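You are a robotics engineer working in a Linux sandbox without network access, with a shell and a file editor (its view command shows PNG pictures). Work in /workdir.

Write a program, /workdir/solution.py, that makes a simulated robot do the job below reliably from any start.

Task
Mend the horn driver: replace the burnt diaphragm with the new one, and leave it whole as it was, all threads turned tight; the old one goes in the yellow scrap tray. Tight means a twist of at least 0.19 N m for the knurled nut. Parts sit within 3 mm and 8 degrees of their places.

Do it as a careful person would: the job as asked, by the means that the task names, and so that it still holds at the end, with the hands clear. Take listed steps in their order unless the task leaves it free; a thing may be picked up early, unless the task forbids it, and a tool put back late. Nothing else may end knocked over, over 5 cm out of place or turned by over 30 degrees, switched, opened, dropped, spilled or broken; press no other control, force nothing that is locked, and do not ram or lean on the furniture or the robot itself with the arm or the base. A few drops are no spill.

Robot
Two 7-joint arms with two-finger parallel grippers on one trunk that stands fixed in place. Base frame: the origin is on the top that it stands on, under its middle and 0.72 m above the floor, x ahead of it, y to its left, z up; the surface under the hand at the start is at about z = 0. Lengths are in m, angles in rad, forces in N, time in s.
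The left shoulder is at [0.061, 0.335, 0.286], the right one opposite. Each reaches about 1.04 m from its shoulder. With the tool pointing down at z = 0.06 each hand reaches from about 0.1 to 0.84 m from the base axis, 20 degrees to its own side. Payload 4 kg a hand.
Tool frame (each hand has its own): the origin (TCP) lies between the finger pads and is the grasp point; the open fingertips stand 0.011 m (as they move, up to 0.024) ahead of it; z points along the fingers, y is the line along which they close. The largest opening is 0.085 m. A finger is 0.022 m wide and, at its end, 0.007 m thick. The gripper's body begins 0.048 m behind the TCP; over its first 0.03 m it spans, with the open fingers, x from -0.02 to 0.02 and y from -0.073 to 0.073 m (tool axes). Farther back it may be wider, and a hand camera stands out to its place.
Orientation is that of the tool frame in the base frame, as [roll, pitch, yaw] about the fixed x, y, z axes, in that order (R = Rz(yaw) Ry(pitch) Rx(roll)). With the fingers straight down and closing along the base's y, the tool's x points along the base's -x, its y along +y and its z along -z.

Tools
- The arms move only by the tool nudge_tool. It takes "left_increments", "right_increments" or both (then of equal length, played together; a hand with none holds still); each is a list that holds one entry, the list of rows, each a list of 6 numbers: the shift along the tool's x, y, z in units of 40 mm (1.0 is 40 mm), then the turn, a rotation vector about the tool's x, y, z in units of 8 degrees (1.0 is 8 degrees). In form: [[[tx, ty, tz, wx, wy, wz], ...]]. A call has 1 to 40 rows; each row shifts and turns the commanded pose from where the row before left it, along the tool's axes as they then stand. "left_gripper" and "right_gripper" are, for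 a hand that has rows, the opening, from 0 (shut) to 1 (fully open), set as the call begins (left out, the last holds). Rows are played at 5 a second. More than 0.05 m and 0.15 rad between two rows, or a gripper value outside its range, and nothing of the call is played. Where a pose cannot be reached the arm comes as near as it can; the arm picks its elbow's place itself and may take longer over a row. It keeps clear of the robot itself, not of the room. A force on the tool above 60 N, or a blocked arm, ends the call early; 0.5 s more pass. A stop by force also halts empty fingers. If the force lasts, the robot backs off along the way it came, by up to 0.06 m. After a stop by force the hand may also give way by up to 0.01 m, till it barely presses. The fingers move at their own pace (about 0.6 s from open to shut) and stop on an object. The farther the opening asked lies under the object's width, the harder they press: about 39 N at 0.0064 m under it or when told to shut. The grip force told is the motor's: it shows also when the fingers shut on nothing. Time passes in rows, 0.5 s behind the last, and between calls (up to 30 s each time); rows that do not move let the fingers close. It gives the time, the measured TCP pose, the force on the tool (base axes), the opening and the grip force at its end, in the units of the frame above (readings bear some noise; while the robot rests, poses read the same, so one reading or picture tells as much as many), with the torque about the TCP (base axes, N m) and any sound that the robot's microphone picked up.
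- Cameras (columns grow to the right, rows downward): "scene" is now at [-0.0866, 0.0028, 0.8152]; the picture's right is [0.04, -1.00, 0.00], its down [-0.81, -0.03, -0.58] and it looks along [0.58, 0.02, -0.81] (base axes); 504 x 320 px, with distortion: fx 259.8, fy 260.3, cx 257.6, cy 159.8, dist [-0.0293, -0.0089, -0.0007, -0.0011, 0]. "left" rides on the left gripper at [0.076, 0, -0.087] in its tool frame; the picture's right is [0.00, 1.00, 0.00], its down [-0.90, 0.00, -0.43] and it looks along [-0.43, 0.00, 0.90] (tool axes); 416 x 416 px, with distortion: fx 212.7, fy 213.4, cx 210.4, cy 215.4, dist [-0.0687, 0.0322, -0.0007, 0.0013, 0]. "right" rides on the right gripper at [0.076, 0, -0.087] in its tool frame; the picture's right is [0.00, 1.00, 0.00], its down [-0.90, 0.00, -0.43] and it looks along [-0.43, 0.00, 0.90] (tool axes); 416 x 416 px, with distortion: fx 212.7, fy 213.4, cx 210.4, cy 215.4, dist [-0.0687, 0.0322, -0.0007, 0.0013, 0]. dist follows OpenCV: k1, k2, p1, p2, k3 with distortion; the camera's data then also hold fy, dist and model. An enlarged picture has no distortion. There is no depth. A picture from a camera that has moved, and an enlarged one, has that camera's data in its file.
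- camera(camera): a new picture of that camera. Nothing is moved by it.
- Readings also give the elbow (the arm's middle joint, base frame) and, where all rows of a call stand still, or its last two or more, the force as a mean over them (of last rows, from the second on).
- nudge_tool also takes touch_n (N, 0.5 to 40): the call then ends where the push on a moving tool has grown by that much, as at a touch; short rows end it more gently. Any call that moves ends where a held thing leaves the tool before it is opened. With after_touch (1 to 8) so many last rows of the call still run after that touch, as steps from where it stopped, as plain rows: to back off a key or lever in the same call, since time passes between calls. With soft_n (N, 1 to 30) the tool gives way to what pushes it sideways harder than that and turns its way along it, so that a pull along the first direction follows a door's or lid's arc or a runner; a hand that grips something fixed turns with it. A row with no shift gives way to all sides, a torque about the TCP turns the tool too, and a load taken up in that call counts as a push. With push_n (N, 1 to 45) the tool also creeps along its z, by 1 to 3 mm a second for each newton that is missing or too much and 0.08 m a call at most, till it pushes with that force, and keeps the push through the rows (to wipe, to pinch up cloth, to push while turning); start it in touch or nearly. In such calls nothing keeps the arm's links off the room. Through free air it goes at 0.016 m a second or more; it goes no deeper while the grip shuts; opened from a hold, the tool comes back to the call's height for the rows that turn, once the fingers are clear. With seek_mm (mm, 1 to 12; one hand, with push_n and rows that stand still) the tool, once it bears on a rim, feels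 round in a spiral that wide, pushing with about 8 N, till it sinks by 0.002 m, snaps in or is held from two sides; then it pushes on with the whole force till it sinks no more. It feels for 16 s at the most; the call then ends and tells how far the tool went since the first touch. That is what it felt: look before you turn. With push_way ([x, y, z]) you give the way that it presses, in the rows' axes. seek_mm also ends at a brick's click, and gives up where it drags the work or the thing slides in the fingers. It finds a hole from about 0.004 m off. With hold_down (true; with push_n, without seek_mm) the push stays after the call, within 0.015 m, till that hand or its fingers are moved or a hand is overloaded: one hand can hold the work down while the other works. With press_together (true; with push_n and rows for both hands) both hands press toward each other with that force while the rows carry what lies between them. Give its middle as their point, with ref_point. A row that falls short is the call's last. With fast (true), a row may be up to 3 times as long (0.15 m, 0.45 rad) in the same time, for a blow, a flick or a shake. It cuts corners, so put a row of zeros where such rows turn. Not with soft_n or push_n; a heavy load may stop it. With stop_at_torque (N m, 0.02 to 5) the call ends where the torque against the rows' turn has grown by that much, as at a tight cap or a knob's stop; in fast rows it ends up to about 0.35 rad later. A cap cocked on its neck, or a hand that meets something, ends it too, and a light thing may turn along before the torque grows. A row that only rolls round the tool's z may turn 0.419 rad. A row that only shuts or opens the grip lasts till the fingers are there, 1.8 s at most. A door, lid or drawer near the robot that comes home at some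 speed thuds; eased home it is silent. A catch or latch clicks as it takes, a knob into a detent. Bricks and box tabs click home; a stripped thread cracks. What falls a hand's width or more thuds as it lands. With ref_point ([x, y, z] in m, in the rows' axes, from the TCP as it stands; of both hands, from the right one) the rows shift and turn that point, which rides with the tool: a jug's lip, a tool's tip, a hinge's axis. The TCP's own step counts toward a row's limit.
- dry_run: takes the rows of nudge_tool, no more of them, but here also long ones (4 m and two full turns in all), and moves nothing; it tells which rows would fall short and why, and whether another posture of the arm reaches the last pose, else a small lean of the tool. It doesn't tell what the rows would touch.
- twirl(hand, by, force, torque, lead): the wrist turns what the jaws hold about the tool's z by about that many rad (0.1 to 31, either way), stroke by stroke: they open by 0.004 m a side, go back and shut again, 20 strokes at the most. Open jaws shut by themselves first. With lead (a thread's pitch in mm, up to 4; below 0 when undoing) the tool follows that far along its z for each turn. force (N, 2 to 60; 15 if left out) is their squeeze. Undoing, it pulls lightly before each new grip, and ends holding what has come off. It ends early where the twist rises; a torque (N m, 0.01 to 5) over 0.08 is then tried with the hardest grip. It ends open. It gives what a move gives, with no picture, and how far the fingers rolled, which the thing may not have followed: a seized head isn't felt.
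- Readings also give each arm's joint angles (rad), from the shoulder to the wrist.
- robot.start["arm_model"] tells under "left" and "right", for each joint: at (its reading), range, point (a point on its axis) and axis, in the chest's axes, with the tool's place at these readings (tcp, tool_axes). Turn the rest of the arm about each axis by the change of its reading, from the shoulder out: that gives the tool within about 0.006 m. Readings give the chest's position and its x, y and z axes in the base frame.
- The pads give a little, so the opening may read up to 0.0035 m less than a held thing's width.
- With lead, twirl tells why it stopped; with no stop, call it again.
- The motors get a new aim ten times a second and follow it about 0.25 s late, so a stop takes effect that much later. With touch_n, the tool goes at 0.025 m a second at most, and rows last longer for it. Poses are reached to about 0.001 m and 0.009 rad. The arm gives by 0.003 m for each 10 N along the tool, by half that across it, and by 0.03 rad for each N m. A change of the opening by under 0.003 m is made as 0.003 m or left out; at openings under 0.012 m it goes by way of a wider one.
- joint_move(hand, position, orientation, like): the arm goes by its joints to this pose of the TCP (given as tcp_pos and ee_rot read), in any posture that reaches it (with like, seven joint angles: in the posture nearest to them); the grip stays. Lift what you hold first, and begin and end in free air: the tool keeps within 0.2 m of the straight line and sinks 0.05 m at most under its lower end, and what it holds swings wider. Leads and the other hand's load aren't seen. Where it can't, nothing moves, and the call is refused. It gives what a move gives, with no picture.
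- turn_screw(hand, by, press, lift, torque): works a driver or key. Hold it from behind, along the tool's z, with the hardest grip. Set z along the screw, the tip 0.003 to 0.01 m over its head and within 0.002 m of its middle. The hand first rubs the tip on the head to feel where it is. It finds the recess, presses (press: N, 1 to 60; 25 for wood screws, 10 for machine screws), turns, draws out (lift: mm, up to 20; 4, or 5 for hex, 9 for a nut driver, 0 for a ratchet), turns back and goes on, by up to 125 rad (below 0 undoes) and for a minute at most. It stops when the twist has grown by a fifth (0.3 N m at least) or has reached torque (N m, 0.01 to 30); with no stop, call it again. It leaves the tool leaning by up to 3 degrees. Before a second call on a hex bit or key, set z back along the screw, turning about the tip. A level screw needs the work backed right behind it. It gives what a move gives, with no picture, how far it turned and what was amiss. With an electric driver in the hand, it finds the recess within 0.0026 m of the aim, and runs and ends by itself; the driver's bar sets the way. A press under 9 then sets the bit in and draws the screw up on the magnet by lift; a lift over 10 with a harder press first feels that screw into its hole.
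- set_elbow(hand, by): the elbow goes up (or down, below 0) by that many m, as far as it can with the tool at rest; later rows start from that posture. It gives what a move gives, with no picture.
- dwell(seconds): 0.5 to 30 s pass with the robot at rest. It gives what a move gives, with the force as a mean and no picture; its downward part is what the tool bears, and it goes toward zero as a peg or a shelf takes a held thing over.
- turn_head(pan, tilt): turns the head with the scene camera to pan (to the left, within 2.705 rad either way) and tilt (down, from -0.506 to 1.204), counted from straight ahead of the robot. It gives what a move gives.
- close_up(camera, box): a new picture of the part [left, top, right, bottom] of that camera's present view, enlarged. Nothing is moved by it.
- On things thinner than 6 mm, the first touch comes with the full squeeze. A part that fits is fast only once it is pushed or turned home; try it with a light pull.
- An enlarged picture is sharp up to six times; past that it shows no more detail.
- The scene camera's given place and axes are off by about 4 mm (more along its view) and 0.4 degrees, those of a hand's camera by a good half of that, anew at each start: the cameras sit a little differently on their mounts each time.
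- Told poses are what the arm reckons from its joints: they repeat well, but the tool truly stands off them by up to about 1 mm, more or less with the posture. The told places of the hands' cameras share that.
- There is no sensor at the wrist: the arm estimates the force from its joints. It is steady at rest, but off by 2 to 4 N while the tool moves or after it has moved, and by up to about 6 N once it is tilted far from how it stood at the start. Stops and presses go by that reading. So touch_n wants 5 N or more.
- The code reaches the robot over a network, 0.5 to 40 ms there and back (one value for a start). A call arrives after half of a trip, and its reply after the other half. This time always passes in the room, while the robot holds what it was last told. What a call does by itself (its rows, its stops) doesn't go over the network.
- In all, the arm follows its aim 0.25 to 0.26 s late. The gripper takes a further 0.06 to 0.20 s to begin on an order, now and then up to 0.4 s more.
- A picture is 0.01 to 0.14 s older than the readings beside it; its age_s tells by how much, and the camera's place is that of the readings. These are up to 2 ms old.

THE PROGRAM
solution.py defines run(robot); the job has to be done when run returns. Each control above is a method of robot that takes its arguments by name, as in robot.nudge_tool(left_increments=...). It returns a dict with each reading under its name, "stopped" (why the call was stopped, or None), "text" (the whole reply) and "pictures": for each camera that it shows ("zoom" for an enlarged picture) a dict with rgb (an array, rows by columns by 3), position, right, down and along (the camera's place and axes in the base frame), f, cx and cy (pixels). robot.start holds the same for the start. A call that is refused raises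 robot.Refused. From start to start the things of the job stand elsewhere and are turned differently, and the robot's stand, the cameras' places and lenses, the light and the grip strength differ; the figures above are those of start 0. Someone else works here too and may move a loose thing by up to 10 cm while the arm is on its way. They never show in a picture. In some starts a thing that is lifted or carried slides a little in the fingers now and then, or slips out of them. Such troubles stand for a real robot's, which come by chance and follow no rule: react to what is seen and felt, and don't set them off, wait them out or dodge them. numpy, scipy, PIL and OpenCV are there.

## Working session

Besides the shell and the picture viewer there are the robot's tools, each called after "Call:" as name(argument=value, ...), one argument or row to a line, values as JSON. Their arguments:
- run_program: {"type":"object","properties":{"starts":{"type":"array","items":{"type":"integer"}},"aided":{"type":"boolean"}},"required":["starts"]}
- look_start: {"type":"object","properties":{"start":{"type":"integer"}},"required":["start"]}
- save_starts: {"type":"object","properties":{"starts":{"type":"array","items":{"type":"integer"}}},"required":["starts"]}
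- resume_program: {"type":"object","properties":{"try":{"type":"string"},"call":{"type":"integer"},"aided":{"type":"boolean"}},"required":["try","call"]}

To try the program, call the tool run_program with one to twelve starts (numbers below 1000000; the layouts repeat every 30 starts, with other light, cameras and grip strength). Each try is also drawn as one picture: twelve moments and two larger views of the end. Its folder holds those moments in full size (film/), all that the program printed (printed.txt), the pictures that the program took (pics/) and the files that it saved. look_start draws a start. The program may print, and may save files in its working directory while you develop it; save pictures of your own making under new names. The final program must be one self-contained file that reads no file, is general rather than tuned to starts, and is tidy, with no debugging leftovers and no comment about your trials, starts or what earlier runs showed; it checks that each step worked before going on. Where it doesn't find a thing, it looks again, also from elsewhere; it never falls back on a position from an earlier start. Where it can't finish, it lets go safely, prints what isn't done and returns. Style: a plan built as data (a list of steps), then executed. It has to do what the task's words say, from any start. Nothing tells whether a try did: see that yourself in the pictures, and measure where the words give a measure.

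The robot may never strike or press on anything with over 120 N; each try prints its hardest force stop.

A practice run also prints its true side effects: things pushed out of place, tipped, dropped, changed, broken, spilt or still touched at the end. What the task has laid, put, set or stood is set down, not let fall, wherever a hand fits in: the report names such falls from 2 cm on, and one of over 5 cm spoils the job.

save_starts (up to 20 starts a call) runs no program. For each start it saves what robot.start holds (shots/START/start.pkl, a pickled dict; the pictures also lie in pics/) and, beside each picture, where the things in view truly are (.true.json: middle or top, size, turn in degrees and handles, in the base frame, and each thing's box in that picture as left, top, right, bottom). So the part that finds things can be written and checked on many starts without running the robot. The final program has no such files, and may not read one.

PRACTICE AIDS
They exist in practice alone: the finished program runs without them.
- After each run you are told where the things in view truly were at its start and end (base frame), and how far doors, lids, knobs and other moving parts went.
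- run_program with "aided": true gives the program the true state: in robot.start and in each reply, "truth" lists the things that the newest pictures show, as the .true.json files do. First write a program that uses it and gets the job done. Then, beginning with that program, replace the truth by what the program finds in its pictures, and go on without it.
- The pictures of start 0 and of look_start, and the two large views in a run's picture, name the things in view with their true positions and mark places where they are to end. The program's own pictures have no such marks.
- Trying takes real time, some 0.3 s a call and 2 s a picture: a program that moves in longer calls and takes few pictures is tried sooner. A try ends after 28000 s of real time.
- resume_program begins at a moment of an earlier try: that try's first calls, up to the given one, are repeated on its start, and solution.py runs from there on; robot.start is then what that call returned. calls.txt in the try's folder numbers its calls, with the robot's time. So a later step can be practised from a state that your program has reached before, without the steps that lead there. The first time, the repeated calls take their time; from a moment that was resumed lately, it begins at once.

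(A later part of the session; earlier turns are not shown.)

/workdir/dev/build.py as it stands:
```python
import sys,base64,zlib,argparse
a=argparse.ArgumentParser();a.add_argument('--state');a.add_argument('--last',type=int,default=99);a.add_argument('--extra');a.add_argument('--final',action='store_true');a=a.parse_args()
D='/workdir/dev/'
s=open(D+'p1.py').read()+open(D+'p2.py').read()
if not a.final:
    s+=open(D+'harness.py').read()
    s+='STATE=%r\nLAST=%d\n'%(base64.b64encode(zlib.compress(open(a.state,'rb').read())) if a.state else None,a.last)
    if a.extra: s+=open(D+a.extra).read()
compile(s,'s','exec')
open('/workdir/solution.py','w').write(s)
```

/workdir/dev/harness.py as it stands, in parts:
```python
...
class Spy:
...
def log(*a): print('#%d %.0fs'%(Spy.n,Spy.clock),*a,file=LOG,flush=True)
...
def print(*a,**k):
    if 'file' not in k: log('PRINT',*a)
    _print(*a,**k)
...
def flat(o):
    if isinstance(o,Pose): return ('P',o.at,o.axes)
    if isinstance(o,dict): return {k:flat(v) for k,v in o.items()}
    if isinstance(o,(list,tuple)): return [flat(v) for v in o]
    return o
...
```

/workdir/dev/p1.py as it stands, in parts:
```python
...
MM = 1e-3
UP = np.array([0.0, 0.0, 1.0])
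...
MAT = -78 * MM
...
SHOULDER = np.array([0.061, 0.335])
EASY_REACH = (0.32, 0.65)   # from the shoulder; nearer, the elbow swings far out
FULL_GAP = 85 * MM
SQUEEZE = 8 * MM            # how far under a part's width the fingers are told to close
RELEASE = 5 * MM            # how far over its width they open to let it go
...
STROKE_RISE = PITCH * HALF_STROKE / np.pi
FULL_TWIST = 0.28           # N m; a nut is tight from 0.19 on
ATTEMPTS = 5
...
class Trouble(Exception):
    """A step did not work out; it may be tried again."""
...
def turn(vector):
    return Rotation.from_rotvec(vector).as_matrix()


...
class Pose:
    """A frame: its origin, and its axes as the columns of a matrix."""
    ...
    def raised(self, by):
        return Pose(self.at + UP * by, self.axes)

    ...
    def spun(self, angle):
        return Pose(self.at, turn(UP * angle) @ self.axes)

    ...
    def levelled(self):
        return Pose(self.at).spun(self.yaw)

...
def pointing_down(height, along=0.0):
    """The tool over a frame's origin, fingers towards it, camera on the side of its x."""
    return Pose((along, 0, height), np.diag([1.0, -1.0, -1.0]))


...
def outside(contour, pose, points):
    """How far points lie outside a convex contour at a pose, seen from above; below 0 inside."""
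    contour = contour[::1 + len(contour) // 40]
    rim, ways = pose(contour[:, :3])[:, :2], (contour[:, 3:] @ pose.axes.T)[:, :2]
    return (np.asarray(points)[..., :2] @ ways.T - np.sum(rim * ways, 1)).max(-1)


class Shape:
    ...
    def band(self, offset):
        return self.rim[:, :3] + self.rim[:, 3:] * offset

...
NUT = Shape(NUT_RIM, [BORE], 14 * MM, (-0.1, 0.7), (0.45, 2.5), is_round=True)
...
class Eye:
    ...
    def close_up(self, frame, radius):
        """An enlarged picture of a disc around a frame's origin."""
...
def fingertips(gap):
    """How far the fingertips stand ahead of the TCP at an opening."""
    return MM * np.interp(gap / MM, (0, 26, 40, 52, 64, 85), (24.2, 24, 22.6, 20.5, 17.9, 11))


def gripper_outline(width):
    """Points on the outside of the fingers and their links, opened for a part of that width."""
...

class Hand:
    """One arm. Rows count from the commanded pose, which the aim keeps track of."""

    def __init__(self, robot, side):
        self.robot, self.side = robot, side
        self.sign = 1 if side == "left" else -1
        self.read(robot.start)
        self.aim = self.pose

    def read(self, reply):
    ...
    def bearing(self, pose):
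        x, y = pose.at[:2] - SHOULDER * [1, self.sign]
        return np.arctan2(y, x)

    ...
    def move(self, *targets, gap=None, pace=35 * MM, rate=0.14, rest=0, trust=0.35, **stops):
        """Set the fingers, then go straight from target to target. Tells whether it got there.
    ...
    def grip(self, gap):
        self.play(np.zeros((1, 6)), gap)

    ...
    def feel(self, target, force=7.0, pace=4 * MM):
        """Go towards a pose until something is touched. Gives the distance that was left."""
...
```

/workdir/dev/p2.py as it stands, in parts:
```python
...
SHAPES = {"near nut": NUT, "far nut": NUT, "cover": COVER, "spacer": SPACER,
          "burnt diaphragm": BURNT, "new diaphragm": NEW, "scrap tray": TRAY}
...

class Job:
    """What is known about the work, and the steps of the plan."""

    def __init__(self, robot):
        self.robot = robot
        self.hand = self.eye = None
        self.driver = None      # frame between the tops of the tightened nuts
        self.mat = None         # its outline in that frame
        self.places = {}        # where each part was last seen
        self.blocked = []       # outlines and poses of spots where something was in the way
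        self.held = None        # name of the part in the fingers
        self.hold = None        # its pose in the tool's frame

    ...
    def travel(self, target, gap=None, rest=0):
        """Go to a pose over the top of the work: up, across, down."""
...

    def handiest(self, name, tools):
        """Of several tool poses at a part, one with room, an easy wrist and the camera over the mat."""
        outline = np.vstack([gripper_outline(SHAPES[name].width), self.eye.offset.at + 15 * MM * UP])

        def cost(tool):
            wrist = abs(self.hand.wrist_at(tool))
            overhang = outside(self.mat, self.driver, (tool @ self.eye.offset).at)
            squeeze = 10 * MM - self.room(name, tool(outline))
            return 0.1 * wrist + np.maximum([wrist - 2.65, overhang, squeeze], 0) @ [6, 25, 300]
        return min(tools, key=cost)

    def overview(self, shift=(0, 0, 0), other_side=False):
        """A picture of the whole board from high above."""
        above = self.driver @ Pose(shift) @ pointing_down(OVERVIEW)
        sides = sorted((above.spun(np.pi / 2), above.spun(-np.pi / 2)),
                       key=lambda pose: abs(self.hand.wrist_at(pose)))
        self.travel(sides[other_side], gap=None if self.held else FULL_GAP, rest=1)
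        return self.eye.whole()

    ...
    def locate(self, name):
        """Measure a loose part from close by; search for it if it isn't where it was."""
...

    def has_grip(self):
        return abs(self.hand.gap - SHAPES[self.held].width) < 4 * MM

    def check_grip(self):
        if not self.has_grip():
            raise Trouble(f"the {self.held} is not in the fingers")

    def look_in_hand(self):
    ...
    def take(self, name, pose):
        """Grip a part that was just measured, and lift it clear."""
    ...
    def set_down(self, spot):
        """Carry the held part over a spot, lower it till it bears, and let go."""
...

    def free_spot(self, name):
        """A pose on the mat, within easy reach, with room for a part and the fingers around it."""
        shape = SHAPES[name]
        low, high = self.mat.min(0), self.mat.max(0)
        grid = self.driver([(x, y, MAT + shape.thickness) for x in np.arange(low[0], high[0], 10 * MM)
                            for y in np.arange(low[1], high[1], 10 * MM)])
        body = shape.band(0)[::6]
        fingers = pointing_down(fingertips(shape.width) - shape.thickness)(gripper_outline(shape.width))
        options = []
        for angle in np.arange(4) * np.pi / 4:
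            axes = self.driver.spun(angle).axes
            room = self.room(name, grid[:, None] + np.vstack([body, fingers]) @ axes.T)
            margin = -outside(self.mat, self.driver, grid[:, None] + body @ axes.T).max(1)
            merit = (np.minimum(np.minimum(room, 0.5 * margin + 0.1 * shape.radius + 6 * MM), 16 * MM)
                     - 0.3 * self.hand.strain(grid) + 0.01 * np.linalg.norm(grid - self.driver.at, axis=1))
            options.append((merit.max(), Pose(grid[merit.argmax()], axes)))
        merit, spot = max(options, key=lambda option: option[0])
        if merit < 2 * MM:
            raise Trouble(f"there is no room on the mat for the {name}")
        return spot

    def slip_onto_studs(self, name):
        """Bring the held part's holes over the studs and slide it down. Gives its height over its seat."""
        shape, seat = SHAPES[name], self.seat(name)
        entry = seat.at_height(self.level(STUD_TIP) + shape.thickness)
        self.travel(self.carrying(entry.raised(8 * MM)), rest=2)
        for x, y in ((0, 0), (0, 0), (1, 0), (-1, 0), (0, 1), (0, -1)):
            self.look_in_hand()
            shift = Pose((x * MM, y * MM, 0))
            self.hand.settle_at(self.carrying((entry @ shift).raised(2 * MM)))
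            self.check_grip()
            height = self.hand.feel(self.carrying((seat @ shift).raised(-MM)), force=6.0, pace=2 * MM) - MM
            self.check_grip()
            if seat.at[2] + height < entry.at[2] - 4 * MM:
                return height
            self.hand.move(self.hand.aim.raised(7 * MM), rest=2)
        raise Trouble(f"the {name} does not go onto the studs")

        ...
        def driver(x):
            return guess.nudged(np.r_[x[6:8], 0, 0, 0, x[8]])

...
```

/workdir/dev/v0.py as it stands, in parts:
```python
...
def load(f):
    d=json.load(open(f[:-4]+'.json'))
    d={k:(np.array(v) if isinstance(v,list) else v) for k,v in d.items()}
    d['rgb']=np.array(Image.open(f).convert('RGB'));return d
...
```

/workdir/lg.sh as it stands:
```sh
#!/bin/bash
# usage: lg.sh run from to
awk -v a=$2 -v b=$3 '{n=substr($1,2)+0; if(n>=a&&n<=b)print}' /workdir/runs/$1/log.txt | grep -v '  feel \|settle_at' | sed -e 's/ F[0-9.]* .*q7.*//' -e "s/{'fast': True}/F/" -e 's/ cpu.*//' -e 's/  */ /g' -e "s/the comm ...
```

View /tmp/m.png

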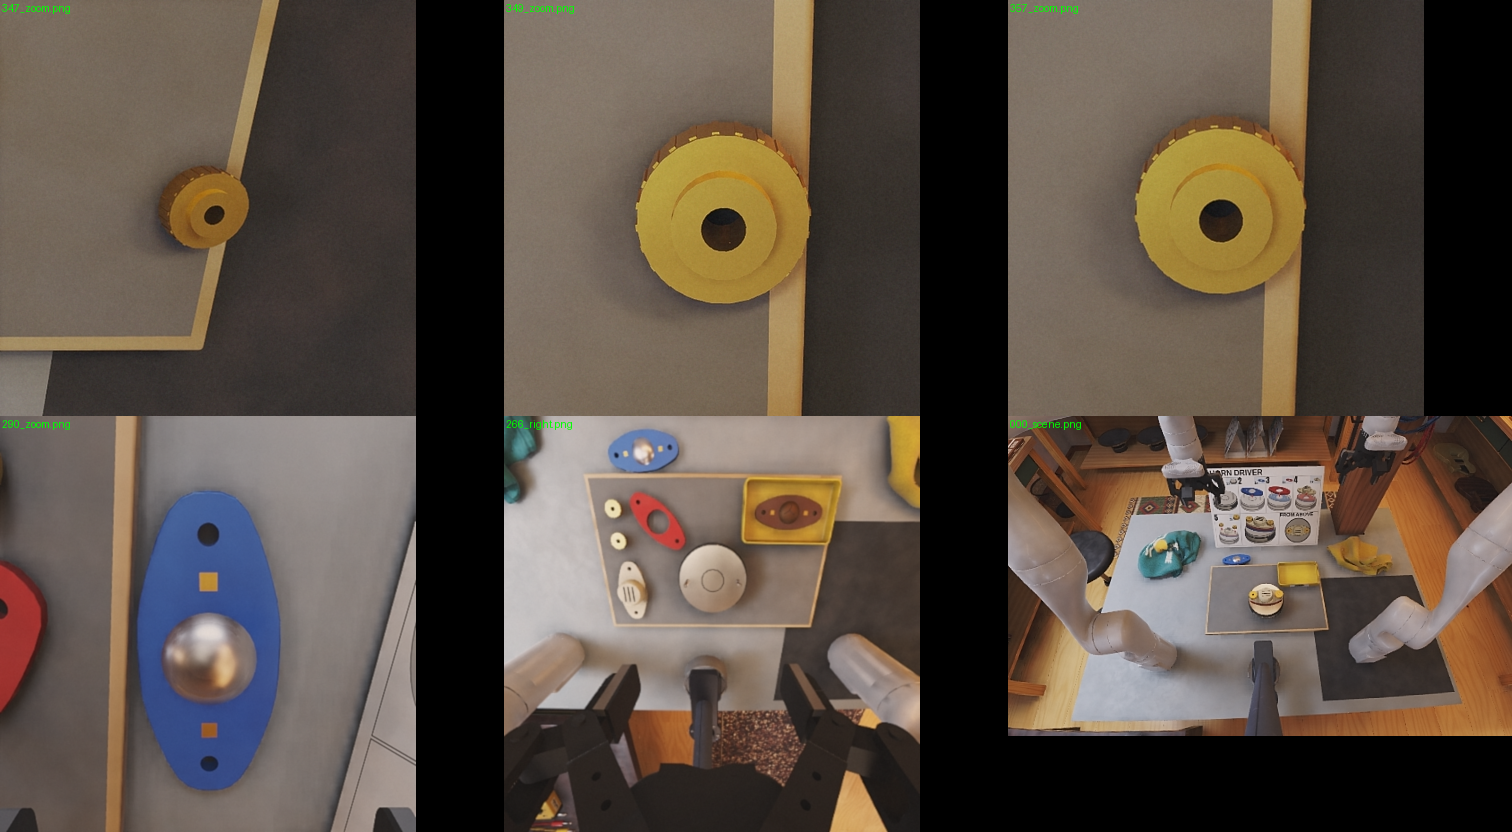

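```bash
cd /workdir; for r in 13 16; do grep "free_spot" runs/017_start$r/log.txt; done; ./lg.sh 017_start16 200 204 170; ./lg.sh 017_start13 207 211 170; echo; for r in runs/0{09,10,11,17}_*; do grep -B3 "held thing left" $r/log.txt | grep "play" | tail -1 | sed -e 's/ gap.*//' -e "s/^/$(basename $r) /"; grep -A1 "! .*held thing left" $r/log.txt | grep -v '^--' | sed -e 's/(right hand.*//' -e 's/\] *\[.*//' | tr '\n' ' ' | sed -e 's/  */ /g' -e 's/$/\n/'; done; ls runs/017_start13/pics | awk -F_ '$1>235 && $1<255' | grep png
```

```text
#23 30s   free_spot near nut -> (344.2 146.9 26.1 y89.8 t-0.0,-0.0) 
#106 169s   free_spot far nut -> (174.4 147.3 26.1 y89.8 t-0.0,-0.0) 
#189 308s   free_spot cover -> (324.2 76.9 20.1 y-135.1 t0.0,0.0) 
#203 330s   free_spot spacer -> (174.6 126.8 20.1 y89.8 t-0.0,-0.0) 
#213 345s   free_spot spacer -> (343.9 -13.9 20.1 y-135.1 t0.0,0.0) 
#30 30s   free_spot near nut -> (357.4 48.0 25.4 y-0.0 t0.0,-0.0) 
#113 172s   free_spot far nut -> (357.2 -2.2 25.4 y90.0 t0.0,0.0) 
#196 322s   free_spot cover -> (357.7 -93.2 19.4 y90.2 t0.0,0.0) 
#206 338s   free_spot cover -> (657.7 -102.2 19.4 y45.1 t0.0,0.0) 
#210 343s   free_spot spacer -> (657.7 -102.2 19.4 y45.1 t0.0,0.0) 
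#200 329s play 9 None {'touch_n': 7.0} True (515.4 -69.8 88.7 y0.3 t0.1,-0.1) gap62.0 [-0.4 -1. 0.7] [0.06 -0.14 0.13]
#201 330s play 1 43.6 True (515.4 -69.9 88.8 y0.3 t0.1,-0.1) gap51.7 [-0.4 -1.3 0.7] [0.08 -0.13 0.12]
#202 332s play 8 None True (515.5 -70.5 119.3 y0.3 t0.1,-0.1) gap51.7 [-0.2 -0.8 -1.9] [0.12 0.05 -0.02]
#203 332s measure COVER (515.7 -70.5 105.9 y0.2 t0.0,0.0) -> (515.6 -70.6 106.1 y0.0 t-0.3,-0.1) [0.76] [([0.515, -0.07], [0.098, 0.125], 0.0, 0)]
#203 332s look_in_hand -> None (0.1 0.0 13.2 y0.3 t-0.2,0.2)
#204 336s play 17 None True (357.2 -93.2 62.6 y90.4 t-0.0,-0.1) gap51.7 [-0.5 0.1 -0.7] [-0.17 -0.12 0.01]
#207 336s play 8 None {'touch_n': 7.0} True (229.8 -15.0 82.4 y89.9 t-0.2,0.1) gap62.1 [-0.1 1. 1.2] [-0.13 -0.08 -0.02]
#208 338s play 1 43.6 True (229.9 -15.1 82.4 y89.9 t-0.2,0.1) gap51.9 [0. 0.8 1.4] [-0.1 -0.06 -0.02]
#209 340s play 9 None True (229.9 -15.0 121.0 y89.9 t0.0,-0.3) gap51.9 [-0.5 0.9 1.1] [-0.01 -0.09 0.01]
#210 340s measure SPACER (229.9 -15.0 106.7 y90.0 t-0.2,0.4) -> (229.7 -14.9 107.5 y89.8 t-0.0,-0.1) [0.88] [([0.23, -0.015], [0.098, 0.107], -90.0, 0)]
#210 340s look_in_hand -> None (0.2 -0.2 13.5 y0.1 t-0.4,-0.0)
#211 343s play 10 None True (174.2 125.8 63.6 y89.9 t-0.1,-0.3) gap51.9 [-0.1 0.4 1. ] [-0.05 -0.03 0.02]

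009_start11 #34 51s     play 8 None  True (326.5 67.0 92.3 y89.8 t-0.3,-0.4)
#36 52s ! ['stopped in row 5 #36 52s play 5 None False (325.4 68.1 65.1 y88.3 t2.1,-0.3) gap42.9 [ 0.6 -1.3 1.5 
009_start2 #36 41s     play 1 43.6  True (391.3 72.3 34.1 y-83.3 t0.1,-0.1)
#37 43s ! ['stopped in row 5 #37 43s play 7 None False (391.6 72.4 95.6 y-83.4 t0.2,0.1) gap43.1 [-1.3 2.1 -2.4 
010_start14 #195 321s     play 12 None  True (508.5 33.5 99.0 y-22.1 t0.1,-0.5)
#197 323s ! ['heard: thud', 'stopped in row 4 #197 323s play 5 None False (508.4 33.7 111.3 y-22.1 t0.3,-0.4) gap18.5 [-0.5 0.2 1.3 
010_start24 #102 170s     play 9 None  True (343.5 21.7 98.4 y158.1 t-0.0,-0.1)
#104 171s ! ['stopped in row 5 #104 171s play 5 None False (343.1 21.7 69.1 y158.1 t-0.1,-0.2) gap16.8 [-0.1 0.5 0.3 
011_start12 #300 476s     play 1 43.6  True (645.3 -65.3 34.4 y0.1 t0.2,-0.2)
#301 478s ! ['stopped in row 6 #301 478s play 7 None False (646.1 -65.2 104.4 y0.1 t-0.1,-0.1) gap43.3 [ 0.1 1.7 -2.8 
011_start24 #209 343s     play 9 None  True (229.4 -14.5 120.8 y90.3 t-0.0,0.1)
#211 346s ! ['stopped in row 10 #211 346s play 17 None False (293.5 50.2 135.1 y152.0 t0.2,-0.2) gap42.9 [ 0.2 -0.8 0.3 
017_start0 #297 464s     play 7 None  False (673.9 -123.3 113.7 y86.5 t0.2,0.1)
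#297 464s ! ['stopped in row 6 #297 464s play 7 None False (673.9 -123.3 113.7 y86.5 t0.2,0.1) gap18.4 [-1.1 1.4 0.5 
017_start16 #207 340s     play 16 None  False (373.4 -94.1 134.9 y88.0 t0.3,-0.4)
#207 340s ! ['stopped in row 4 #207 340s play 16 None False (373.4 -94.1 134.9 y88.0 t0.3,-0.4) gap43.1 [-1.7 -0.7 0.8 
017_start24 #293 466s     play 7 None  False (175.4 148.7 124.5 y26.2 t-0.1,-0.1)
#293 466s ! ['heard: thud', 'stopped in row 7 #293 466s play 7 None False (175.4 148.7 124.5 y26.2 t-0.1,-0.1) gap18.5 [ 0.3 0.9 -0.6 
017_start3 #279 449s     play 7 None  False (355.4 -93.4 118.4 y90.1 t-0.1,0.1)
#279 449s ! ['stopped in row 7 #279 449s play 7 None False (355.4 -93.4 118.4 y90.1 t-0.1,0.1) gap42.0 [-0.5 3.2 -1.1 
240_zoom.png
242_zoom.png
248_zoom.png
250_zoom.png
253_zoom.png
```

```bash
cd /workdir; ./lg.sh 017_start13 183 189 230 | grep -v "play\|!"; ./lg.sh 017_start13 196 203 230 | grep -v "play\|!";  ./lg.sh 017_start16 192 196 230 | grep -v "play\|!"; python3 - <<'E'
import pickle,numpy as np
np.set_printoptions(precision=3,suppress=True)
for r,s in(('13','05'),('16','04')):
    d=pickle.load(open(f'runs/017_start{r}/state_{s}.pkl','rb'))
    print({k:v[1] for k,v in d['job']['places'].items()})
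E
ls runs/017_start16/pics | awk -F_ '$1>228 && $1<245' | grep png
```

```text
#184 301s measure NUT (174.0 146.4 55.9 y-4.0 t-0.5,0.1) -> (174.0 146.0 55.7 y-5.5 t-0.4,0.2) [0.2, 0.42, 0.85] [([0.174, 0.146], [0.041, 0.055], -116.0, 0), ([0.344, 0.147], [0.012, 0.026], 8.0, 0)]
#184 301s look_in_hand -> None (-0.4 -0.2 12.5 y35.6 t0.1,0.3)
#189 308s measure NUT (174.1 147.1 26.6 y-4.4 t0.2,0.2) -> (174.6 146.9 27.8 y-4.4 t-0.8,-0.5) [0.99] [([0.174, 0.147], [0.012, 0.026], -115.0, 0), ([0.344, 0.147], [0.012, 0.026], 8.0, 0)]
#189 308s STATE 4 call 189
#189 308s STEP lay_aside ['cover'] real 644
#189 308s free_spot cover -> (324.2 76.9 20.1 y-135.1 t0.0,0.0) 
#196 320s measure COVER (230.5 -14.6 106.8 y89.9 t0.1,0.0) -> (230.3 -14.9 107.6 y89.8 t0.3,-0.8) [0.69, 0.27, 0.36, 0.69, 0.39] [([0.23, -0.016], [0.099, 0.126], -90.0, 0)]
#196 320s look_in_hand -> None (-0.4 -0.2 12.4 y0.3 t-0.9,0.4)
#198 323s measure COVER (323.4 77.0 49.9 y44.9 t-0.0,-0.1) -> (323.4 77.3 50.2 y45.0 t0.1,-0.0) [0.74] [([0.323, 0.076], [0.04, 0.069], -135.0, 1)]
#198 323s look_in_hand -> None (-0.2 -0.4 12.1 y0.2 t-0.7,0.4)
#203 330s measure COVER (323.2 76.8 21.5 y45.0 t0.1,-0.0) -> (323.1 76.2 21.9 y45.0 t-0.4,-1.1) [0.97] [([0.323, 0.076], [0.012, 0.039], -135.0, 0)]
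#203 330s STATE 5 call 203
#203 330s STEP lay_aside ['spacer'] real 676
#203 330s free_spot spacer -> (174.6 126.8 20.1 y89.8 t-0.0,-0.0) 
#196 322s measure NUT (357.2 -2.3 26.3 y26.0 t0.2,0.3) -> (356.9 -2.0 26.7 y26.0 t-0.4,-0.6) [1.0] [([0.357, 0.047], [0.012, 0.026], 38.0, 0), ([0.357, -0.002], [0.012, 0.026], 93.0, 0)]
#196 322s STATE 4 call 196
#196 322s STEP lay_aside ['cover'] real 727
#196 322s free_spot cover -> (357.7 -93.2 19.4 y90.2 t0.0,0.0) 
{'near nut': array([0.344, 0.147, 0.028]), 'far nut': array([0.175, 0.147, 0.028]), 'cover': array([0.323, 0.076, 0.022]), 'spacer': array([ 0.229, -0.015,  0.068]), 'burnt diaphragm': array([ 0.229, -0.015,  0.06 ]), 'new diaphragm': array([0.264, 0.168, 0.021]), 'scrap tray': array([ 0.337, -0.141,  0.036])}
{'near nut': array([0.358, 0.047, 0.026]), 'far nut': array([ 0.357, -0.002,  0.027]), 'cover': array([ 0.519, -0.071,  0.076]), 'spacer': array([ 0.519, -0.071,  0.068]), 'burnt diaphragm': array([ 0.519, -0.071,  0.06 ]), 'new diaphragm': array([0.491, 0.072, 0.018]), 'scrap tray': array([0.644, 0.038, 0.036])}
233_zoom.png
235_zoom.png
241_zoom.png
243_zoom.png
```

```bash
cd /workdir/dev && cp p2.py p2_v2.py && cp p1.py p1_v2.py && python3 - <<'E'
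s=open('p1.py').read()
s=s.replace("EASY_REACH = (0.32, 0.65)   # from the shoulder; nearer, the elbow swings far out\n","""EASY_REACH = (0.33, 0.6)    # from the shoulder to the wrist; nearer, the elbow swings far out
WRIST = (0, 0, -0.33)       # in the tool's frame
""")
s=s.replace("FULL_TWIST =","TIP_LEAN = 0.63             # rad; twice this carries a nut over its edge\nFULL_TWIST =")
s=s.replace('''class Hand:
''','''def leaning_on_nut(lean):
    """The tool with its fingertips low at the sides of a nut that lies on a frame's origin."""
    return Pose((0, 0, 8 * MM), turn((0, lean, 0))) @ pointing_down(fingertips(NUT.width))


class Hand:
''')
open('p1.py','w').write(s)
s=open('p2.py').read()
a=s.index('class Job')
s=s[:a]+s[a:].replace('SHAPES[','self.shapes[')
s=s.replace('''        self.places = {}  ''','''        self.shapes = {**SHAPES}  # how each part looks as it now lies
        self.places = {}  ''')
s=s.replace('''    def has_grip(self):
        return abs(self.hand.gap - self.shapes[self.held].width) < 4 * MM
''','''    def has_grip(self):
        """Whether the part is still held. A stop halts the fingers, so they are shut again after one."""
        width = self.shapes[self.held].width
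        if self.hand.stopped:
            self.hand.grip(width - SQUEEZE)
        return abs(self.hand.gap - width) < 3.5 * MM
''')
a=s.index('    def free_spot');b=s.index('    def slip_onto')
s=s[:a]+'''    def free_spot(self, name, tools=None):
        """A pose on the mat, within easy reach, with room for a part and for the hand at it.

        The tools are the hand's poses, counted from the mat under the part.
        """
        shape = self.shapes[name]
        tools = tools or [pointing_down(fingertips(shape.width))]
        body = np.vstack([shape.band(0)[::6], shape.band(0)[::6] * [1, 0, 1]]) + UP * shape.thickness
        points = np.vstack([body] + [tool(self.hand_outline(name)) for tool in tools])
        wrists = np.array([tool(WRIST) for tool in tools])
        low, high = self.mat.min(0), self.mat.max(0)
        grid = self.driver([(x, y, MAT) for x in np.arange(low[0], high[0], 10 * MM)
                            for y in np.arange(low[1], high[1], 10 * MM)])
        options = []
        for angle in np.arange(8) * np.pi / 4:
            axes = self.driver.spun(angle).axes
            room = self.room(name, grid[:, None] + points @ axes.T)
            margin = -outside(self.mat, self.driver, grid[:, None] + body @ axes.T).max(1)
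            reach = grid[:, None] + wrists @ axes.T
            strain = np.maximum(self.hand.strain(reach), outside(self.mat, self.driver, reach)).max(1)
            merit = (np.minimum(np.minimum(room, 0.5 * margin + 0.1 * shape.radius + 6 * MM), 16 * MM)
                     - 0.15 * strain + 0.01 * np.linalg.norm(grid - self.driver.at, axis=1))
            merit[room < 2 * MM] = -np.inf
            options.append((merit.max(), Pose(grid[merit.argmax()], axes).raised(shape.thickness)))
        merit, spot = max(options, key=lambda option: option[0])
        if merit < 0:
            raise Trouble(f"there is no room on the mat for the {name}")
        return spot

    def tip_over(self, floor):
        """Turn a nut that lies on a frame's origin by a quarter, so that it topples along its x."""
        before, after = (floor @ leaning_on_nut(lean) for lean in (-TIP_LEAN, TIP_LEAN))
        self.travel(before.raised(32 * MM), gap=NUT.width + 2 * RELEASE)
        if self.hand.feel(before) > 3 * MM:
            raise Trouble("the fingers met something on the way to the nut")
        self.hand.grip(NUT.width - SQUEEZE)
        self.hand.move(before.raised(18 * MM), after.raised(18 * MM), pace=10 * MM)
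        self.hand.feel(after, pace=3 * MM)
        self.hand.grip(NUT.width + RELEASE)
        self.hand.move(after.raised(32 * MM), pace=15 * MM)

    def drag(self, name, pose, shift):
        """Slide a part along what it lies on, with a fingertip on each of its ends."""
        gap = self.shapes[name].radius
        touch = self.handiest(name, [pose.levelled() @ pointing_down(fingertips(gap)).spun(spin + np.pi / 2)
                                     for spin in self.shapes[name].spins])
        self.travel(touch.raised(20 * MM), gap=gap)
        self.hand.feel(touch.raised(-8 * MM), pace=2 * MM)
        pressed = self.hand.aim.raised(-2 * MM)
        self.hand.move(pressed, Pose(pressed.at + shift, pressed.axes), pace=4 * MM, trust=0.0)
        self.hand.move(self.hand.aim.raised(30 * MM), pace=15 * MM)

'''+s[b:]
s=s.replace('''    def handiest(self, name, tools):''','''    def hand_outline(self, name):
        """Points on the outside of the hand, opened for a part, and of its camera."""
        camera = self.eye.offset.at + [(x * MM, y * MM, 15 * MM) for x, y in ((0, 0), (20, -20), (20, 20))]
        return np.vstack([gripper_outline(self.shapes[name].width), camera])

    def handiest(self, name, tools):''').replace("outline = np.vstack([gripper_outline(self.shapes[name].width), self.eye.offset.at + 15 * MM * UP])","outline = self.hand_outline(name)")
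open('p2.py','w').write(s)
E
cat > x4.py <<'E'
REC=[]
def tr(job,nm):
    r=job.robot.camera(camera='right')
    return [t for t in r.get('truth',[]) if t['name']==nm and t['centre'][2]<.05]
def short(T): return [(t['centre'],t['yaw'],t['tilt']) for t in T]
def pics(job,name,floor,tag):
    c=floor.raised(13*MM); raw=[]
    v=job.overview(); T=[t for t in Spy.last.get('truth',[]) if t['name']=='knurled nut' and t['centre'][2]<.05]; raw.append(Spy.last['pictures']['right'])
    job.eye.close_up(c,30*MM); raw.append(Spy.last['pictures']['zoom'])
    for sp in (0,.8,1.57):
        g=Pose(c.at).spun(job.hand.bearing(c)+sp-.8)@pointing_down(13*MM)
        job.travel((g@Pose((-25*MM,0,0))).raised(70*MM),gap=FULL_GAP,rest=1)
        job.eye.close_up(c,32*MM); raw.append(Spy.last['pictures']['zoom'])
    log('TRUTH',tag,short(T),floor); REC.append((tag,T,raw,job.eye.mount,flat(job.driver),flat(floor)))
    pickle.dump(REC,open('rec.pkl','wb'))
def extra(job,robot):
    name='near nut'
    spot=job.free_spot(name,[leaning_on_nut(l) for l in (-TIP_LEAN,TIP_LEAN)])
    job.take(name,job.locate(name)); job.set_down(spot)
    floor=spot.raised(-14*MM)
    for i,d in enumerate((5,8,5,8)):
        job.tip_over(floor); floor=floor@Pose((d*MM,0,0))
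        if i!=2: pics(job,name,floor,'SDSU'[i])
    job.places[name]=floor.raised(14*MM)
    name='new diaphragm'; p=job.locate(name); log('TRUTH',short(tr(job,'diaphragm')))
    w=p.axes[:,1]*[1,1,0]; w*=np.sign(w@(p.at-job.driver.at))
    job.drag(name,p,w*20*MM); q=job.locate(name); log('TRUTH',short(tr(job,'diaphragm')),w*20)
E
python3 build.py --last 3 --extra x4.py; python3 - <<'E'
import json,glob,numpy as np
o=[]
for s in range(30):
    T=[json.load(open(f)) for f in glob.glob(f'/workdir/shots/{s}/pics/*.true.json')]
    T=sum([t if isinstance(t,list) else t[[k for k in t if isinstance(t[k],list)][0]] for t in T],[])
    t=[t for t in T if t['name']=='diaphragm'][0]; c=np.array(t['centre'][:2])
    B=s in (4,11,13,15,24,25,29); l=np.array([-(c[1]+.015),c[0]-.23]) if B else c-[.515,-.07]
    o.append('%d%s(%d,%d|%.2f)'%(s,'B'*B,*(l*1000),np.linalg.norm(c-[.061,-.335])))
print(' '.join(o))
E
```

```text
0(-141,43|0.44) 1(-88,176|0.57) 2(-124,143|0.52) 3(-54,139|0.57) 4B(-145,-3|0.49) 5(-113,54|0.47) 6(-117,-48|0.40) 7(-171,138|0.49) 8(-33,126|0.57) 9(-193,17|0.38) 10(-189,30|0.40) 11B(-175,-6|0.52) 12(-160,65|0.44) 13B(-183,35|0.54) 14(-41,172|0.60) 15B(-174,10|0.53) 16(-28,143|0.59) 17(-154,-16|0.39) 18(-159,157|0.51) 19(-113,83|0.49) 20(-157,83|0.46) 21(-50,161|0.59) 22(-112,139|0.53) 23(-142,-8|0.40) 24B(-141,183|0.58) 25B(-110,191|0.56) 26(-153,14|0.41) 27(-176,152|0.50) 28(-28,135|0.58) 29B(-166,17|0.52)
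```

Call:
run_program(
  starts=[25,0,13,9,17,29],
  aided=true,
)

```text
start 25: the program ran to its end; ended at 14 s after 11 calls; force stops 0; side effects: none; picture: runs/018_start25/film.png
truly, at the start (base frame, m): diaphragm middle [0.422, 0.095, 0.013], turned -84.0 degrees; fibre spacer middle [0.23, -0.015, 0.064], turned -90.0 degrees; driver cover middle [0.23, -0.015, 0.081], turned -90.0 degrees; knurled nut middle [0.23, 0.028, 0.083], turned -90.0 degrees; knurled nut middle [0.23, -0.058, 0.083], turned -90.0 degrees; burnt diaphragm middle [0.23, -0.015, 0.059], turned -90.0 degrees; yellow scrap tray top [0.338, -0.14, 0.016], turned -90.0 degrees; driver leaflet middle [0.582, -0.028, 0.133], turned -90.0 degrees; teal t-shirt middle [0.462, 0.362, 0.026], its own corners (two of the hem, then the upper outer ends) [[0.568, 0.31, 0.002], [0.474, 0.405, 0.002], [0.471, 0.374, 0.006], [0.506, 0.273, 0.001]], the middle of its top edge [0.396, 0.377, 0.004], 22% lying open; yellow duster middle [0.401, -0.411, 0.017], its own corners [[0.402, -0.505, 0.001], [0.387, -0.399, 0.001], [0.468, -0.315, 0.001], [0.467, -0.492, 0.001]], 30% lying open; scrap tray middle [0.338, -0.14, 0.024], turned -90.0 degrees; driver magnet middle [0.23, -0.015, 0.051], turned -90.0 degrees; driver job board middle [0.26, -0.015, 0.006], turned -90.0 degrees
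truly, at the end (base frame, m): diaphragm middle [0.422, 0.095, 0.013], turned -84.0 degrees; fibre spacer middle [0.23, -0.015, 0.064], turned -90.0 degrees; driver cover middle [0.23, -0.015, 0.081], turned -90.0 degrees; knurled nut middle [0.23, 0.028, 0.083], turned -90.0 degrees; knurled nut middle [0.23, -0.058, 0.083], turned -90.0 degrees; burnt diaphragm middle [0.23, -0.015, 0.059], turned -90.0 degrees; yellow scrap tray top [0.338, -0.14, 0.016], turned -90.0 degrees; driver magnet middle [0.23, -0.015, 0.051], turned -90.0 degrees; driver job board middle [0.26, -0.015, 0.006], turned -90.0 degrees; scrap tray middle [0.338, -0.14, 0.024], turned -90.0 degrees; driver leaflet middle [0.582, -0.028, 0.133], turned -90.0 degrees; teal t-shirt middle [0.462, 0.362, 0.026], its own corners (two of the hem, then the upper outer ends) [[0.568, 0.31, 0.002], [0.474, 0.405, 0.002], [0.471, 0.374, 0.006], [0.506, 0.273, 0.001]], the middle of its top edge [0.396, 0.377, 0.004], 22% lying open
Traceback (most recent call last):
  File "solution.py", line 1237, in run
    save_state(job,i+1)
    ~~~~~~~~~~^^^^^^^^^
  File "solution.py", line 1220, in save_state
    pickle.dump(flat(dict(job=d,side=job.hand.side,aim=job.hand.aim,mount=job.eye.mount,n=Spy.n,step=i)),open('state_%02d.pkl'%i,'wb'))
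    ~~~~~~~~~~~^^^^^^^^^^^^^^^^^^^^^^^^^^^^^^^^^^^^^^^^^^^^^^^^^^^^^^^^^^^^^^^^^^^^^^^^^^^^^^^^^^^^^^^^^^^^^^^^^^^^^^^^^^^^^^^^^^^^^^^^
_pickle.PicklingError: Can't pickle <class '<run_path>.Shape'>: import of module '<run_path>' failed

start 0: the program ran to its end; ended at 13 s after 18 calls; force stops 0; side effects: none; picture: runs/018_start0/film.png
truly, at the start (base frame, m): diaphragm middle [0.374, -0.027, 0.019], turned -13.0 degrees; fibre spacer middle [0.515, -0.07, 0.064], turned 0.0 degrees; driver cover middle [0.515, -0.07, 0.081], turned 0.0 degrees; knurled nut middle [0.472, -0.07, 0.083], turned 0.0 degrees; knurled nut middle [0.558, -0.07, 0.083], turned 0.0 degrees; burnt diaphragm middle [0.515, -0.07, 0.059], turned 0.0 degrees; yellow scrap tray top [0.64, 0.038, 0.016], turned 0.0 degrees; driver leaflet middle [0.521, 0.269, 0.133], turned -7.0 degrees; driver magnet middle [0.515, -0.07, 0.051], turned 0.0 degrees; driver job board middle [0.515, -0.04, 0.006], turned 0.0 degrees; scrap tray middle [0.64, 0.038, 0.024], turned 0.0 degrees; teal t-shirt middle [0.138, 0.162, 0.026], its own corners (two of the hem, then the upper outer ends) [[0.19, 0.268, 0.002], [0.095, 0.174, 0.002], [0.126, 0.171, 0.006], [0.227, 0.206, 0.001]], the middle of its top edge [0.123, 0.096, 0.004], 22% lying open
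truly, at the end (base frame, m): diaphragm middle [0.374, -0.027, 0.019], turned -13.0 degrees; fibre spacer middle [0.515, -0.07, 0.064], turned 0.0 degrees; driver cover middle [0.515, -0.07, 0.081], turned 0.0 degrees; knurled nut middle [0.472, -0.07, 0.083], turned 0.0 degrees; knurled nut middle [0.558, -0.07, 0.083], turned 0.0 degrees; burnt diaphragm middle [0.515, -0.07, 0.059], turned 0.0 degrees; yellow scrap tray top [0.64, 0.038, 0.016], turned 0.0 degrees; driver magnet middle [0.515, -0.07, 0.051], turned 0.0 degrees; driver job board middle [0.515, -0.04, 0.006], turned 0.0 degrees; scrap tray middle [0.64, 0.038, 0.024], turned 0.0 degrees; driver leaflet middle [0.521, 0.269, 0.133], turned -7.0 degrees
Traceback (most recent call last):
  File "solution.py", line 1237, in run
    save_state(job,i+1)
    ~~~~~~~~~~^^^^^^^^^
  File "solution.py", line 1220, in save_state
    pickle.dump(flat(dict(job=d,side=job.hand.side,aim=job.hand.aim,mount=job.eye.mount,n=Spy.n,step=i)),open('state_%02d.pkl'%i,'wb'))
    ~~~~~~~~~~~^^^^^^^^^^^^^^^^^^^^^^^^^^^^^^^^^^^^^^^^^^^^^^^^^^^^^^^^^^^^^^^^^^^^^^^^^^^^^^^^^^^^^^^^^^^^^^^^^^^^^^^^^^^^^^^^^^^^^^^^
_pickle.PicklingError: Can't pickle <class '<run_path>.Shape'>: import of module '<run_path>' failed

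start 13: the program ran to its end; ended at 14 s after 11 calls; force stops 0; side effects: none; picture: runs/018_start13/film.png
truly, at the start (base frame, m): diaphragm middle [0.265, 0.168, 0.019], turned -122.0 degrees; fibre spacer middle [0.23, -0.015, 0.064], turned -90.0 degrees; driver cover middle [0.23, -0.015, 0.081], turned -90.0 degrees; knurled nut middle [0.23, 0.028, 0.083], turned -90.0 degrees; knurled nut middle [0.23, -0.058, 0.083], turned -90.0 degrees; burnt diaphragm middle [0.23, -0.015, 0.059], turned -90.0 degrees; yellow scrap tray top [0.338, -0.14, 0.016], turned -90.0 degrees; driver leaflet middle [0.557, -0.051, 0.133], turned -93.0 degrees; scrap tray middle [0.338, -0.14, 0.024], turned -90.0 degrees; driver magnet middle [0.23, -0.015, 0.051], turned -90.0 degrees; driver job board middle [0.26, -0.015, 0.006], turned -90.0 degrees; yellow duster middle [0.401, -0.411, 0.017], its own corners [[0.402, -0.505, 0.001], [0.387, -0.399, 0.001], [0.468, -0.315, 0.001], [0.467, -0.492, 0.001]], 30% lying open; teal t-shirt middle [0.462, 0.362, 0.026], its own corners (two of the hem, then the upper outer ends) [[0.568, 0.31, 0.002], [0.474, 0.405, 0.002], [0.471, 0.374, 0.006], [0.506, 0.273, 0.001]], the middle of its top edge [0.396, 0.377, 0.004], 22% lying open
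truly, at the end (base frame, m): diaphragm middle [0.265, 0.168, 0.019], turned -122.0 degrees; fibre spacer middle [0.23, -0.015, 0.064], turned -90.0 degrees; driver cover middle [0.23, -0.015, 0.081], turned -90.0 degrees; knurled nut middle [0.23, 0.028, 0.083], turned -90.0 degrees; knurled nut middle [0.23, -0.058, 0.083], turned -90.0 degrees; burnt diaphragm middle [0.23, -0.015, 0.059], turned -90.0 degrees; yellow scrap tray top [0.338, -0.14, 0.016], turned -90.0 degrees; driver magnet middle [0.23, -0.015, 0.051], turned -90.0 degrees; driver job board middle [0.26, -0.015, 0.006], turned -90.0 degrees; scrap tray middle [0.338, -0.14, 0.024], turned -90.0 degrees; driver leaflet middle [0.557, -0.051, 0.133], turned -93.0 degrees; teal t-shirt middle [0.462, 0.362, 0.026], its own corners (two of the hem, then the upper outer ends) [[0.568, 0.31, 0.002], [0.474, 0.405, 0.002], [0.471, 0.374, 0.006], [0.506, 0.273, 0.001]], the middle of its top edge [0.396, 0.377, 0.004], 22% lying open
Traceback (most recent call last):
  File "solution.py", line 1237, in run
    save_state(job,i+1)
    ~~~~~~~~~~^^^^^^^^^
  File "solution.py", line 1220, in save_state
    pickle.dump(flat(dict(job=d,side=job.hand.side,aim=job.hand.aim,mount=job.eye.mount,n=Spy.n,step=i)),open('state_%02d.pkl'%i,'wb'))
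    ~~~~~~~~~~~^^^^^^^^^^^^^^^^^^^^^^^^^^^^^^^^^^^^^^^^^^^^^^^^^^^^^^^^^^^^^^^^^^^^^^^^^^^^^^^^^^^^^^^^^^^^^^^^^^^^^^^^^^^^^^^^^^^^^^^^
_pickle.PicklingError: Can't pickle <class '<run_path>.Shape'>: import of module '<run_path>' failed

start 9: the program ran to its end; ended at 12 s after 11 calls; force stops 0; side effects: none; picture: runs/018_start9/film.png
truly, at the start (base frame, m): diaphragm middle [0.322, -0.053, 0.019], turned 16.0 degrees; fibre spacer middle [0.515, -0.07, 0.064], turned 0.0 degrees; driver cover middle [0.515, -0.07, 0.081], turned 0.0 degrees; knurled nut middle [0.472, -0.07, 0.083], turned 0.0 degrees; knurled nut middle [0.558, -0.07, 0.083], turned 0.0 degrees; burnt diaphragm middle [0.515, -0.07, 0.059], turned 0.0 degrees; yellow scrap tray top [0.64, 0.038, 0.016], turned 0.0 degrees; driver leaflet middle [0.542, 0.26, 0.133], turned -4.0 degrees; driver magnet middle [0.515, -0.07, 0.051], turned 0.0 degrees; driver job board middle [0.515, -0.04, 0.006], turned 0.0 degrees; scrap tray middle [0.64, 0.038, 0.024], turned 0.0 degrees; teal t-shirt middle [0.138, 0.162, 0.026], its own corners (two of the hem, then the upper outer ends) [[0.19, 0.268, 0.002], [0.095, 0.174, 0.002], [0.126, 0.171, 0.006], [0.227, 0.206, 0.001]], the middle of its top edge [0.123, 0.096, 0.004], 22% lying open
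truly, at the end (base frame, m): diaphragm middle [0.322, -0.053, 0.019], turned 16.0 degrees; fibre spacer middle [0.515, -0.07, 0.064], turned 0.0 degrees; driver cover middle [0.515, -0.07, 0.081], turned 0.0 degrees; knurled nut middle [0.472, -0.07, 0.083], turned 0.0 degrees; knurled nut middle [0.558, -0.07, 0.083], turned 0.0 degrees; burnt diaphragm middle [0.515, -0.07, 0.059], turned 0.0 degrees; yellow scrap tray top [0.64, 0.038, 0.016], turned 0.0 degrees; driver magnet middle [0.515, -0.07, 0.051], turned 0.0 degrees; driver job board middle [0.515, -0.04, 0.006], turned 0.0 degrees; scrap tray middle [0.64, 0.038, 0.024], turned 0.0 degrees; driver leaflet middle [0.542, 0.26, 0.133], turned -4.0 degrees
Traceback (most recent call last):
  File "solution.py", line 1237, in run
    save_state(job,i+1)
    ~~~~~~~~~~^^^^^^^^^
  File "solution.py", line 1220, in save_state
    pickle.dump(flat(dict(job=d,side=job.hand.side,aim=job.hand.aim,mount=job.eye.mount,n=Spy.n,step=i)),open('state_%02d.pkl'%i,'wb'))
    ~~~~~~~~~~~^^^^^^^^^^^^^^^^^^^^^^^^^^^^^^^^^^^^^^^^^^^^^^^^^^^^^^^^^^^^^^^^^^^^^^^^^^^^^^^^^^^^^^^^^^^^^^^^^^^^^^^^^^^^^^^^^^^^^^^^
_pickle.PicklingError: Can't pickle <class '<run_path>.Shape'>: import of module '<run_path>' failed

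start 17: the program ran to its end; ended at 14 s after 18 calls; force stops 0; side effects: none; picture: runs/018_start17/film.png
truly, at the start (base frame, m): diaphragm middle [0.361, -0.087, 0.019], turned 120.0 degrees; fibre spacer middle [0.515, -0.07, 0.064], turned 0.0 degrees; driver cover middle [0.515, -0.07, 0.081], turned 0.0 degrees; knurled nut middle [0.472, -0.07, 0.083], turned 0.0 degrees; knurled nut middle [0.558, -0.07, 0.083], turned 0.0 degrees; burnt diaphragm middle [0.515, -0.07, 0.059], turned 0.0 degrees; yellow scrap tray top [0.64, 0.038, 0.016], turned 0.0 degrees; driver leaflet middle [0.517, 0.266, 0.133], turned -4.0 degrees; driver magnet middle [0.515, -0.07, 0.051], turned 0.0 degrees; driver job board middle [0.515, -0.04, 0.006], turned 0.0 degrees; scrap tray middle [0.64, 0.038, 0.024], turned 0.0 degrees; teal t-shirt middle [0.138, 0.162, 0.026], its own corners (two of the hem, then the upper outer ends) [[0.19, 0.268, 0.002], [0.095, 0.174, 0.002], [0.126, 0.171, 0.006], [0.227, 0.206, 0.001]], the middle of its top edge [0.123, 0.096, 0.004], 22% lying open
truly, at the end (base frame, m): diaphragm middle [0.361, -0.087, 0.019], turned 120.0 degrees; fibre spacer middle [0.515, -0.07, 0.064], turned 0.0 degrees; driver cover middle [0.515, -0.07, 0.081], turned 0.0 degrees; knurled nut middle [0.472, -0.07, 0.083], turned 0.0 degrees; knurled nut middle [0.558, -0.07, 0.083], turned 0.0 degrees; burnt diaphragm middle [0.515, -0.07, 0.059], turned 0.0 degrees; yellow scrap tray top [0.64, 0.038, 0.016], turned 0.0 degrees; driver magnet middle [0.515, -0.07, 0.051], turned 0.0 degrees; driver job board middle [0.515, -0.04, 0.006], turned 0.0 degrees; scrap tray middle [0.64, 0.038, 0.024], turned 0.0 degrees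; driver leaflet middle [0.517, 0.266, 0.133], turned -4.0 degrees
Traceback (most recent call last):
  File "solution.py", line 1237, in run
    save_state(job,i+1)
    ~~~~~~~~~~^^^^^^^^^
  File "solution.py", line 1220, in save_state
    pickle.dump(flat(dict(job=d,side=job.hand.side,aim=job.hand.aim,mount=job.eye.mount,n=Spy.n,step=i)),open('state_%02d.pkl'%i,'wb'))
    ~~~~~~~~~~~^^^^^^^^^^^^^^^^^^^^^^^^^^^^^^^^^^^^^^^^^^^^^^^^^^^^^^^^^^^^^^^^^^^^^^^^^^^^^^^^^^^^^^^^^^^^^^^^^^^^^^^^^^^^^^^^^^^^^^^^
_pickle.PicklingError: Can't pickle <class '<run_path>.Shape'>: import of module '<run_path>' failed

start 29: the program ran to its end; ended at 14 s after 11 calls; force stops 0; side effects: none; picture: runs/018_start29/film.png
truly, at the start (base frame, m): diaphragm middle [0.248, 0.152, 0.019], turned -109.0 degrees; fibre spacer middle [0.23, -0.015, 0.064], turned -90.0 degrees; driver cover middle [0.23, -0.015, 0.081], turned -90.0 degrees; knurled nut middle [0.23, 0.028, 0.083], turned -90.0 degrees; knurled nut middle [0.23, -0.058, 0.083], turned -90.0 degrees; burnt diaphragm middle [0.23, -0.015, 0.059], turned -90.0 degrees; yellow scrap tray top [0.338, -0.14, 0.016], turned -90.0 degrees; driver leaflet middle [0.571, -0.031, 0.133], turned -94.0 degrees; scrap tray middle [0.338, -0.14, 0.024], turned -90.0 degrees; driver magnet middle [0.23, -0.015, 0.051], turned -90.0 degrees; driver job board middle [0.26, -0.015, 0.006], turned -90.0 degrees; yellow duster middle [0.401, -0.411, 0.017], its own corners [[0.402, -0.505, 0.001], [0.387, -0.399, 0.001], [0.468, -0.315, 0.001], [0.467, -0.492, 0.001]], 30% lying open; teal t-shirt middle [0.462, 0.362, 0.026], its own corners (two of the hem, then the upper outer ends) [[0.568, 0.31, 0.002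], [0.474, 0.405, 0.002], [0.471, 0.374, 0.006], [0.506, 0.273, 0.001]], the middle of its top edge [0.396, 0.377, 0.004], 22% lying open
truly, at the end (base frame, m): diaphragm middle [0.248, 0.152, 0.019], turned -109.0 degrees; fibre spacer middle [0.23, -0.015, 0.064], turned -90.0 degrees; driver cover middle [0.23, -0.015, 0.081], turned -90.0 degrees; knurled nut middle [0.23, 0.028, 0.083], turned -90.0 degrees; knurled nut middle [0.23, -0.058, 0.083], turned -90.0 degrees; burnt diaphragm middle [0.23, -0.015, 0.059], turned -90.0 degrees; yellow scrap tray top [0.338, -0.14, 0.016], turned -90.0 degrees; driver magnet middle [0.23, -0.015, 0.051], turned -90.0 degrees; driver job board middle [0.26, -0.015, 0.006], turned -90.0 degrees; scrap tray middle [0.338, -0.14, 0.024], turned -90.0 degrees; driver leaflet middle [0.571, -0.031, 0.133], turned -94.0 degrees; teal t-shirt middle [0.462, 0.362, 0.026], its own corners (two of the hem, then the upper outer ends) [[0.568, 0.31, 0.002], [0.474, 0.405, 0.002], [0.471, 0.374, 0.006], [0.506, 0.273, 0.001]], the middle of its top edge [0.396, 0.377, 0.004], 22% lying open
Traceback (most recent call last):
  File "solution.py", line 1237, in run
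    save_state(job,i+1)
    ~~~~~~~~~~^^^^^^^^^
  File "solution.py", line 1220, in save_state
    pickle.dump(flat(dict(job=d,side=job.hand.side,aim=job.hand.aim,mount=job.eye.mount,n=Spy.n,step=i)),open('state_%02d.pkl'%i,'wb'))
    ~~~~~~~~~~~^^^^^^^^^^^^^^^^^^^^^^^^^^^^^^^^^^^^^^^^^^^^^^^^^^^^^^^^^^^^^^^^^^^^^^^^^^^^^^^^^^^^^^^^^^^^^^^^^^^^^^^^^^^^^^^^^^^^^^^^
_pickle.PicklingError: Can't pickle <class '<run_path>.Shape'>: import of module '<run_path>' failed
```

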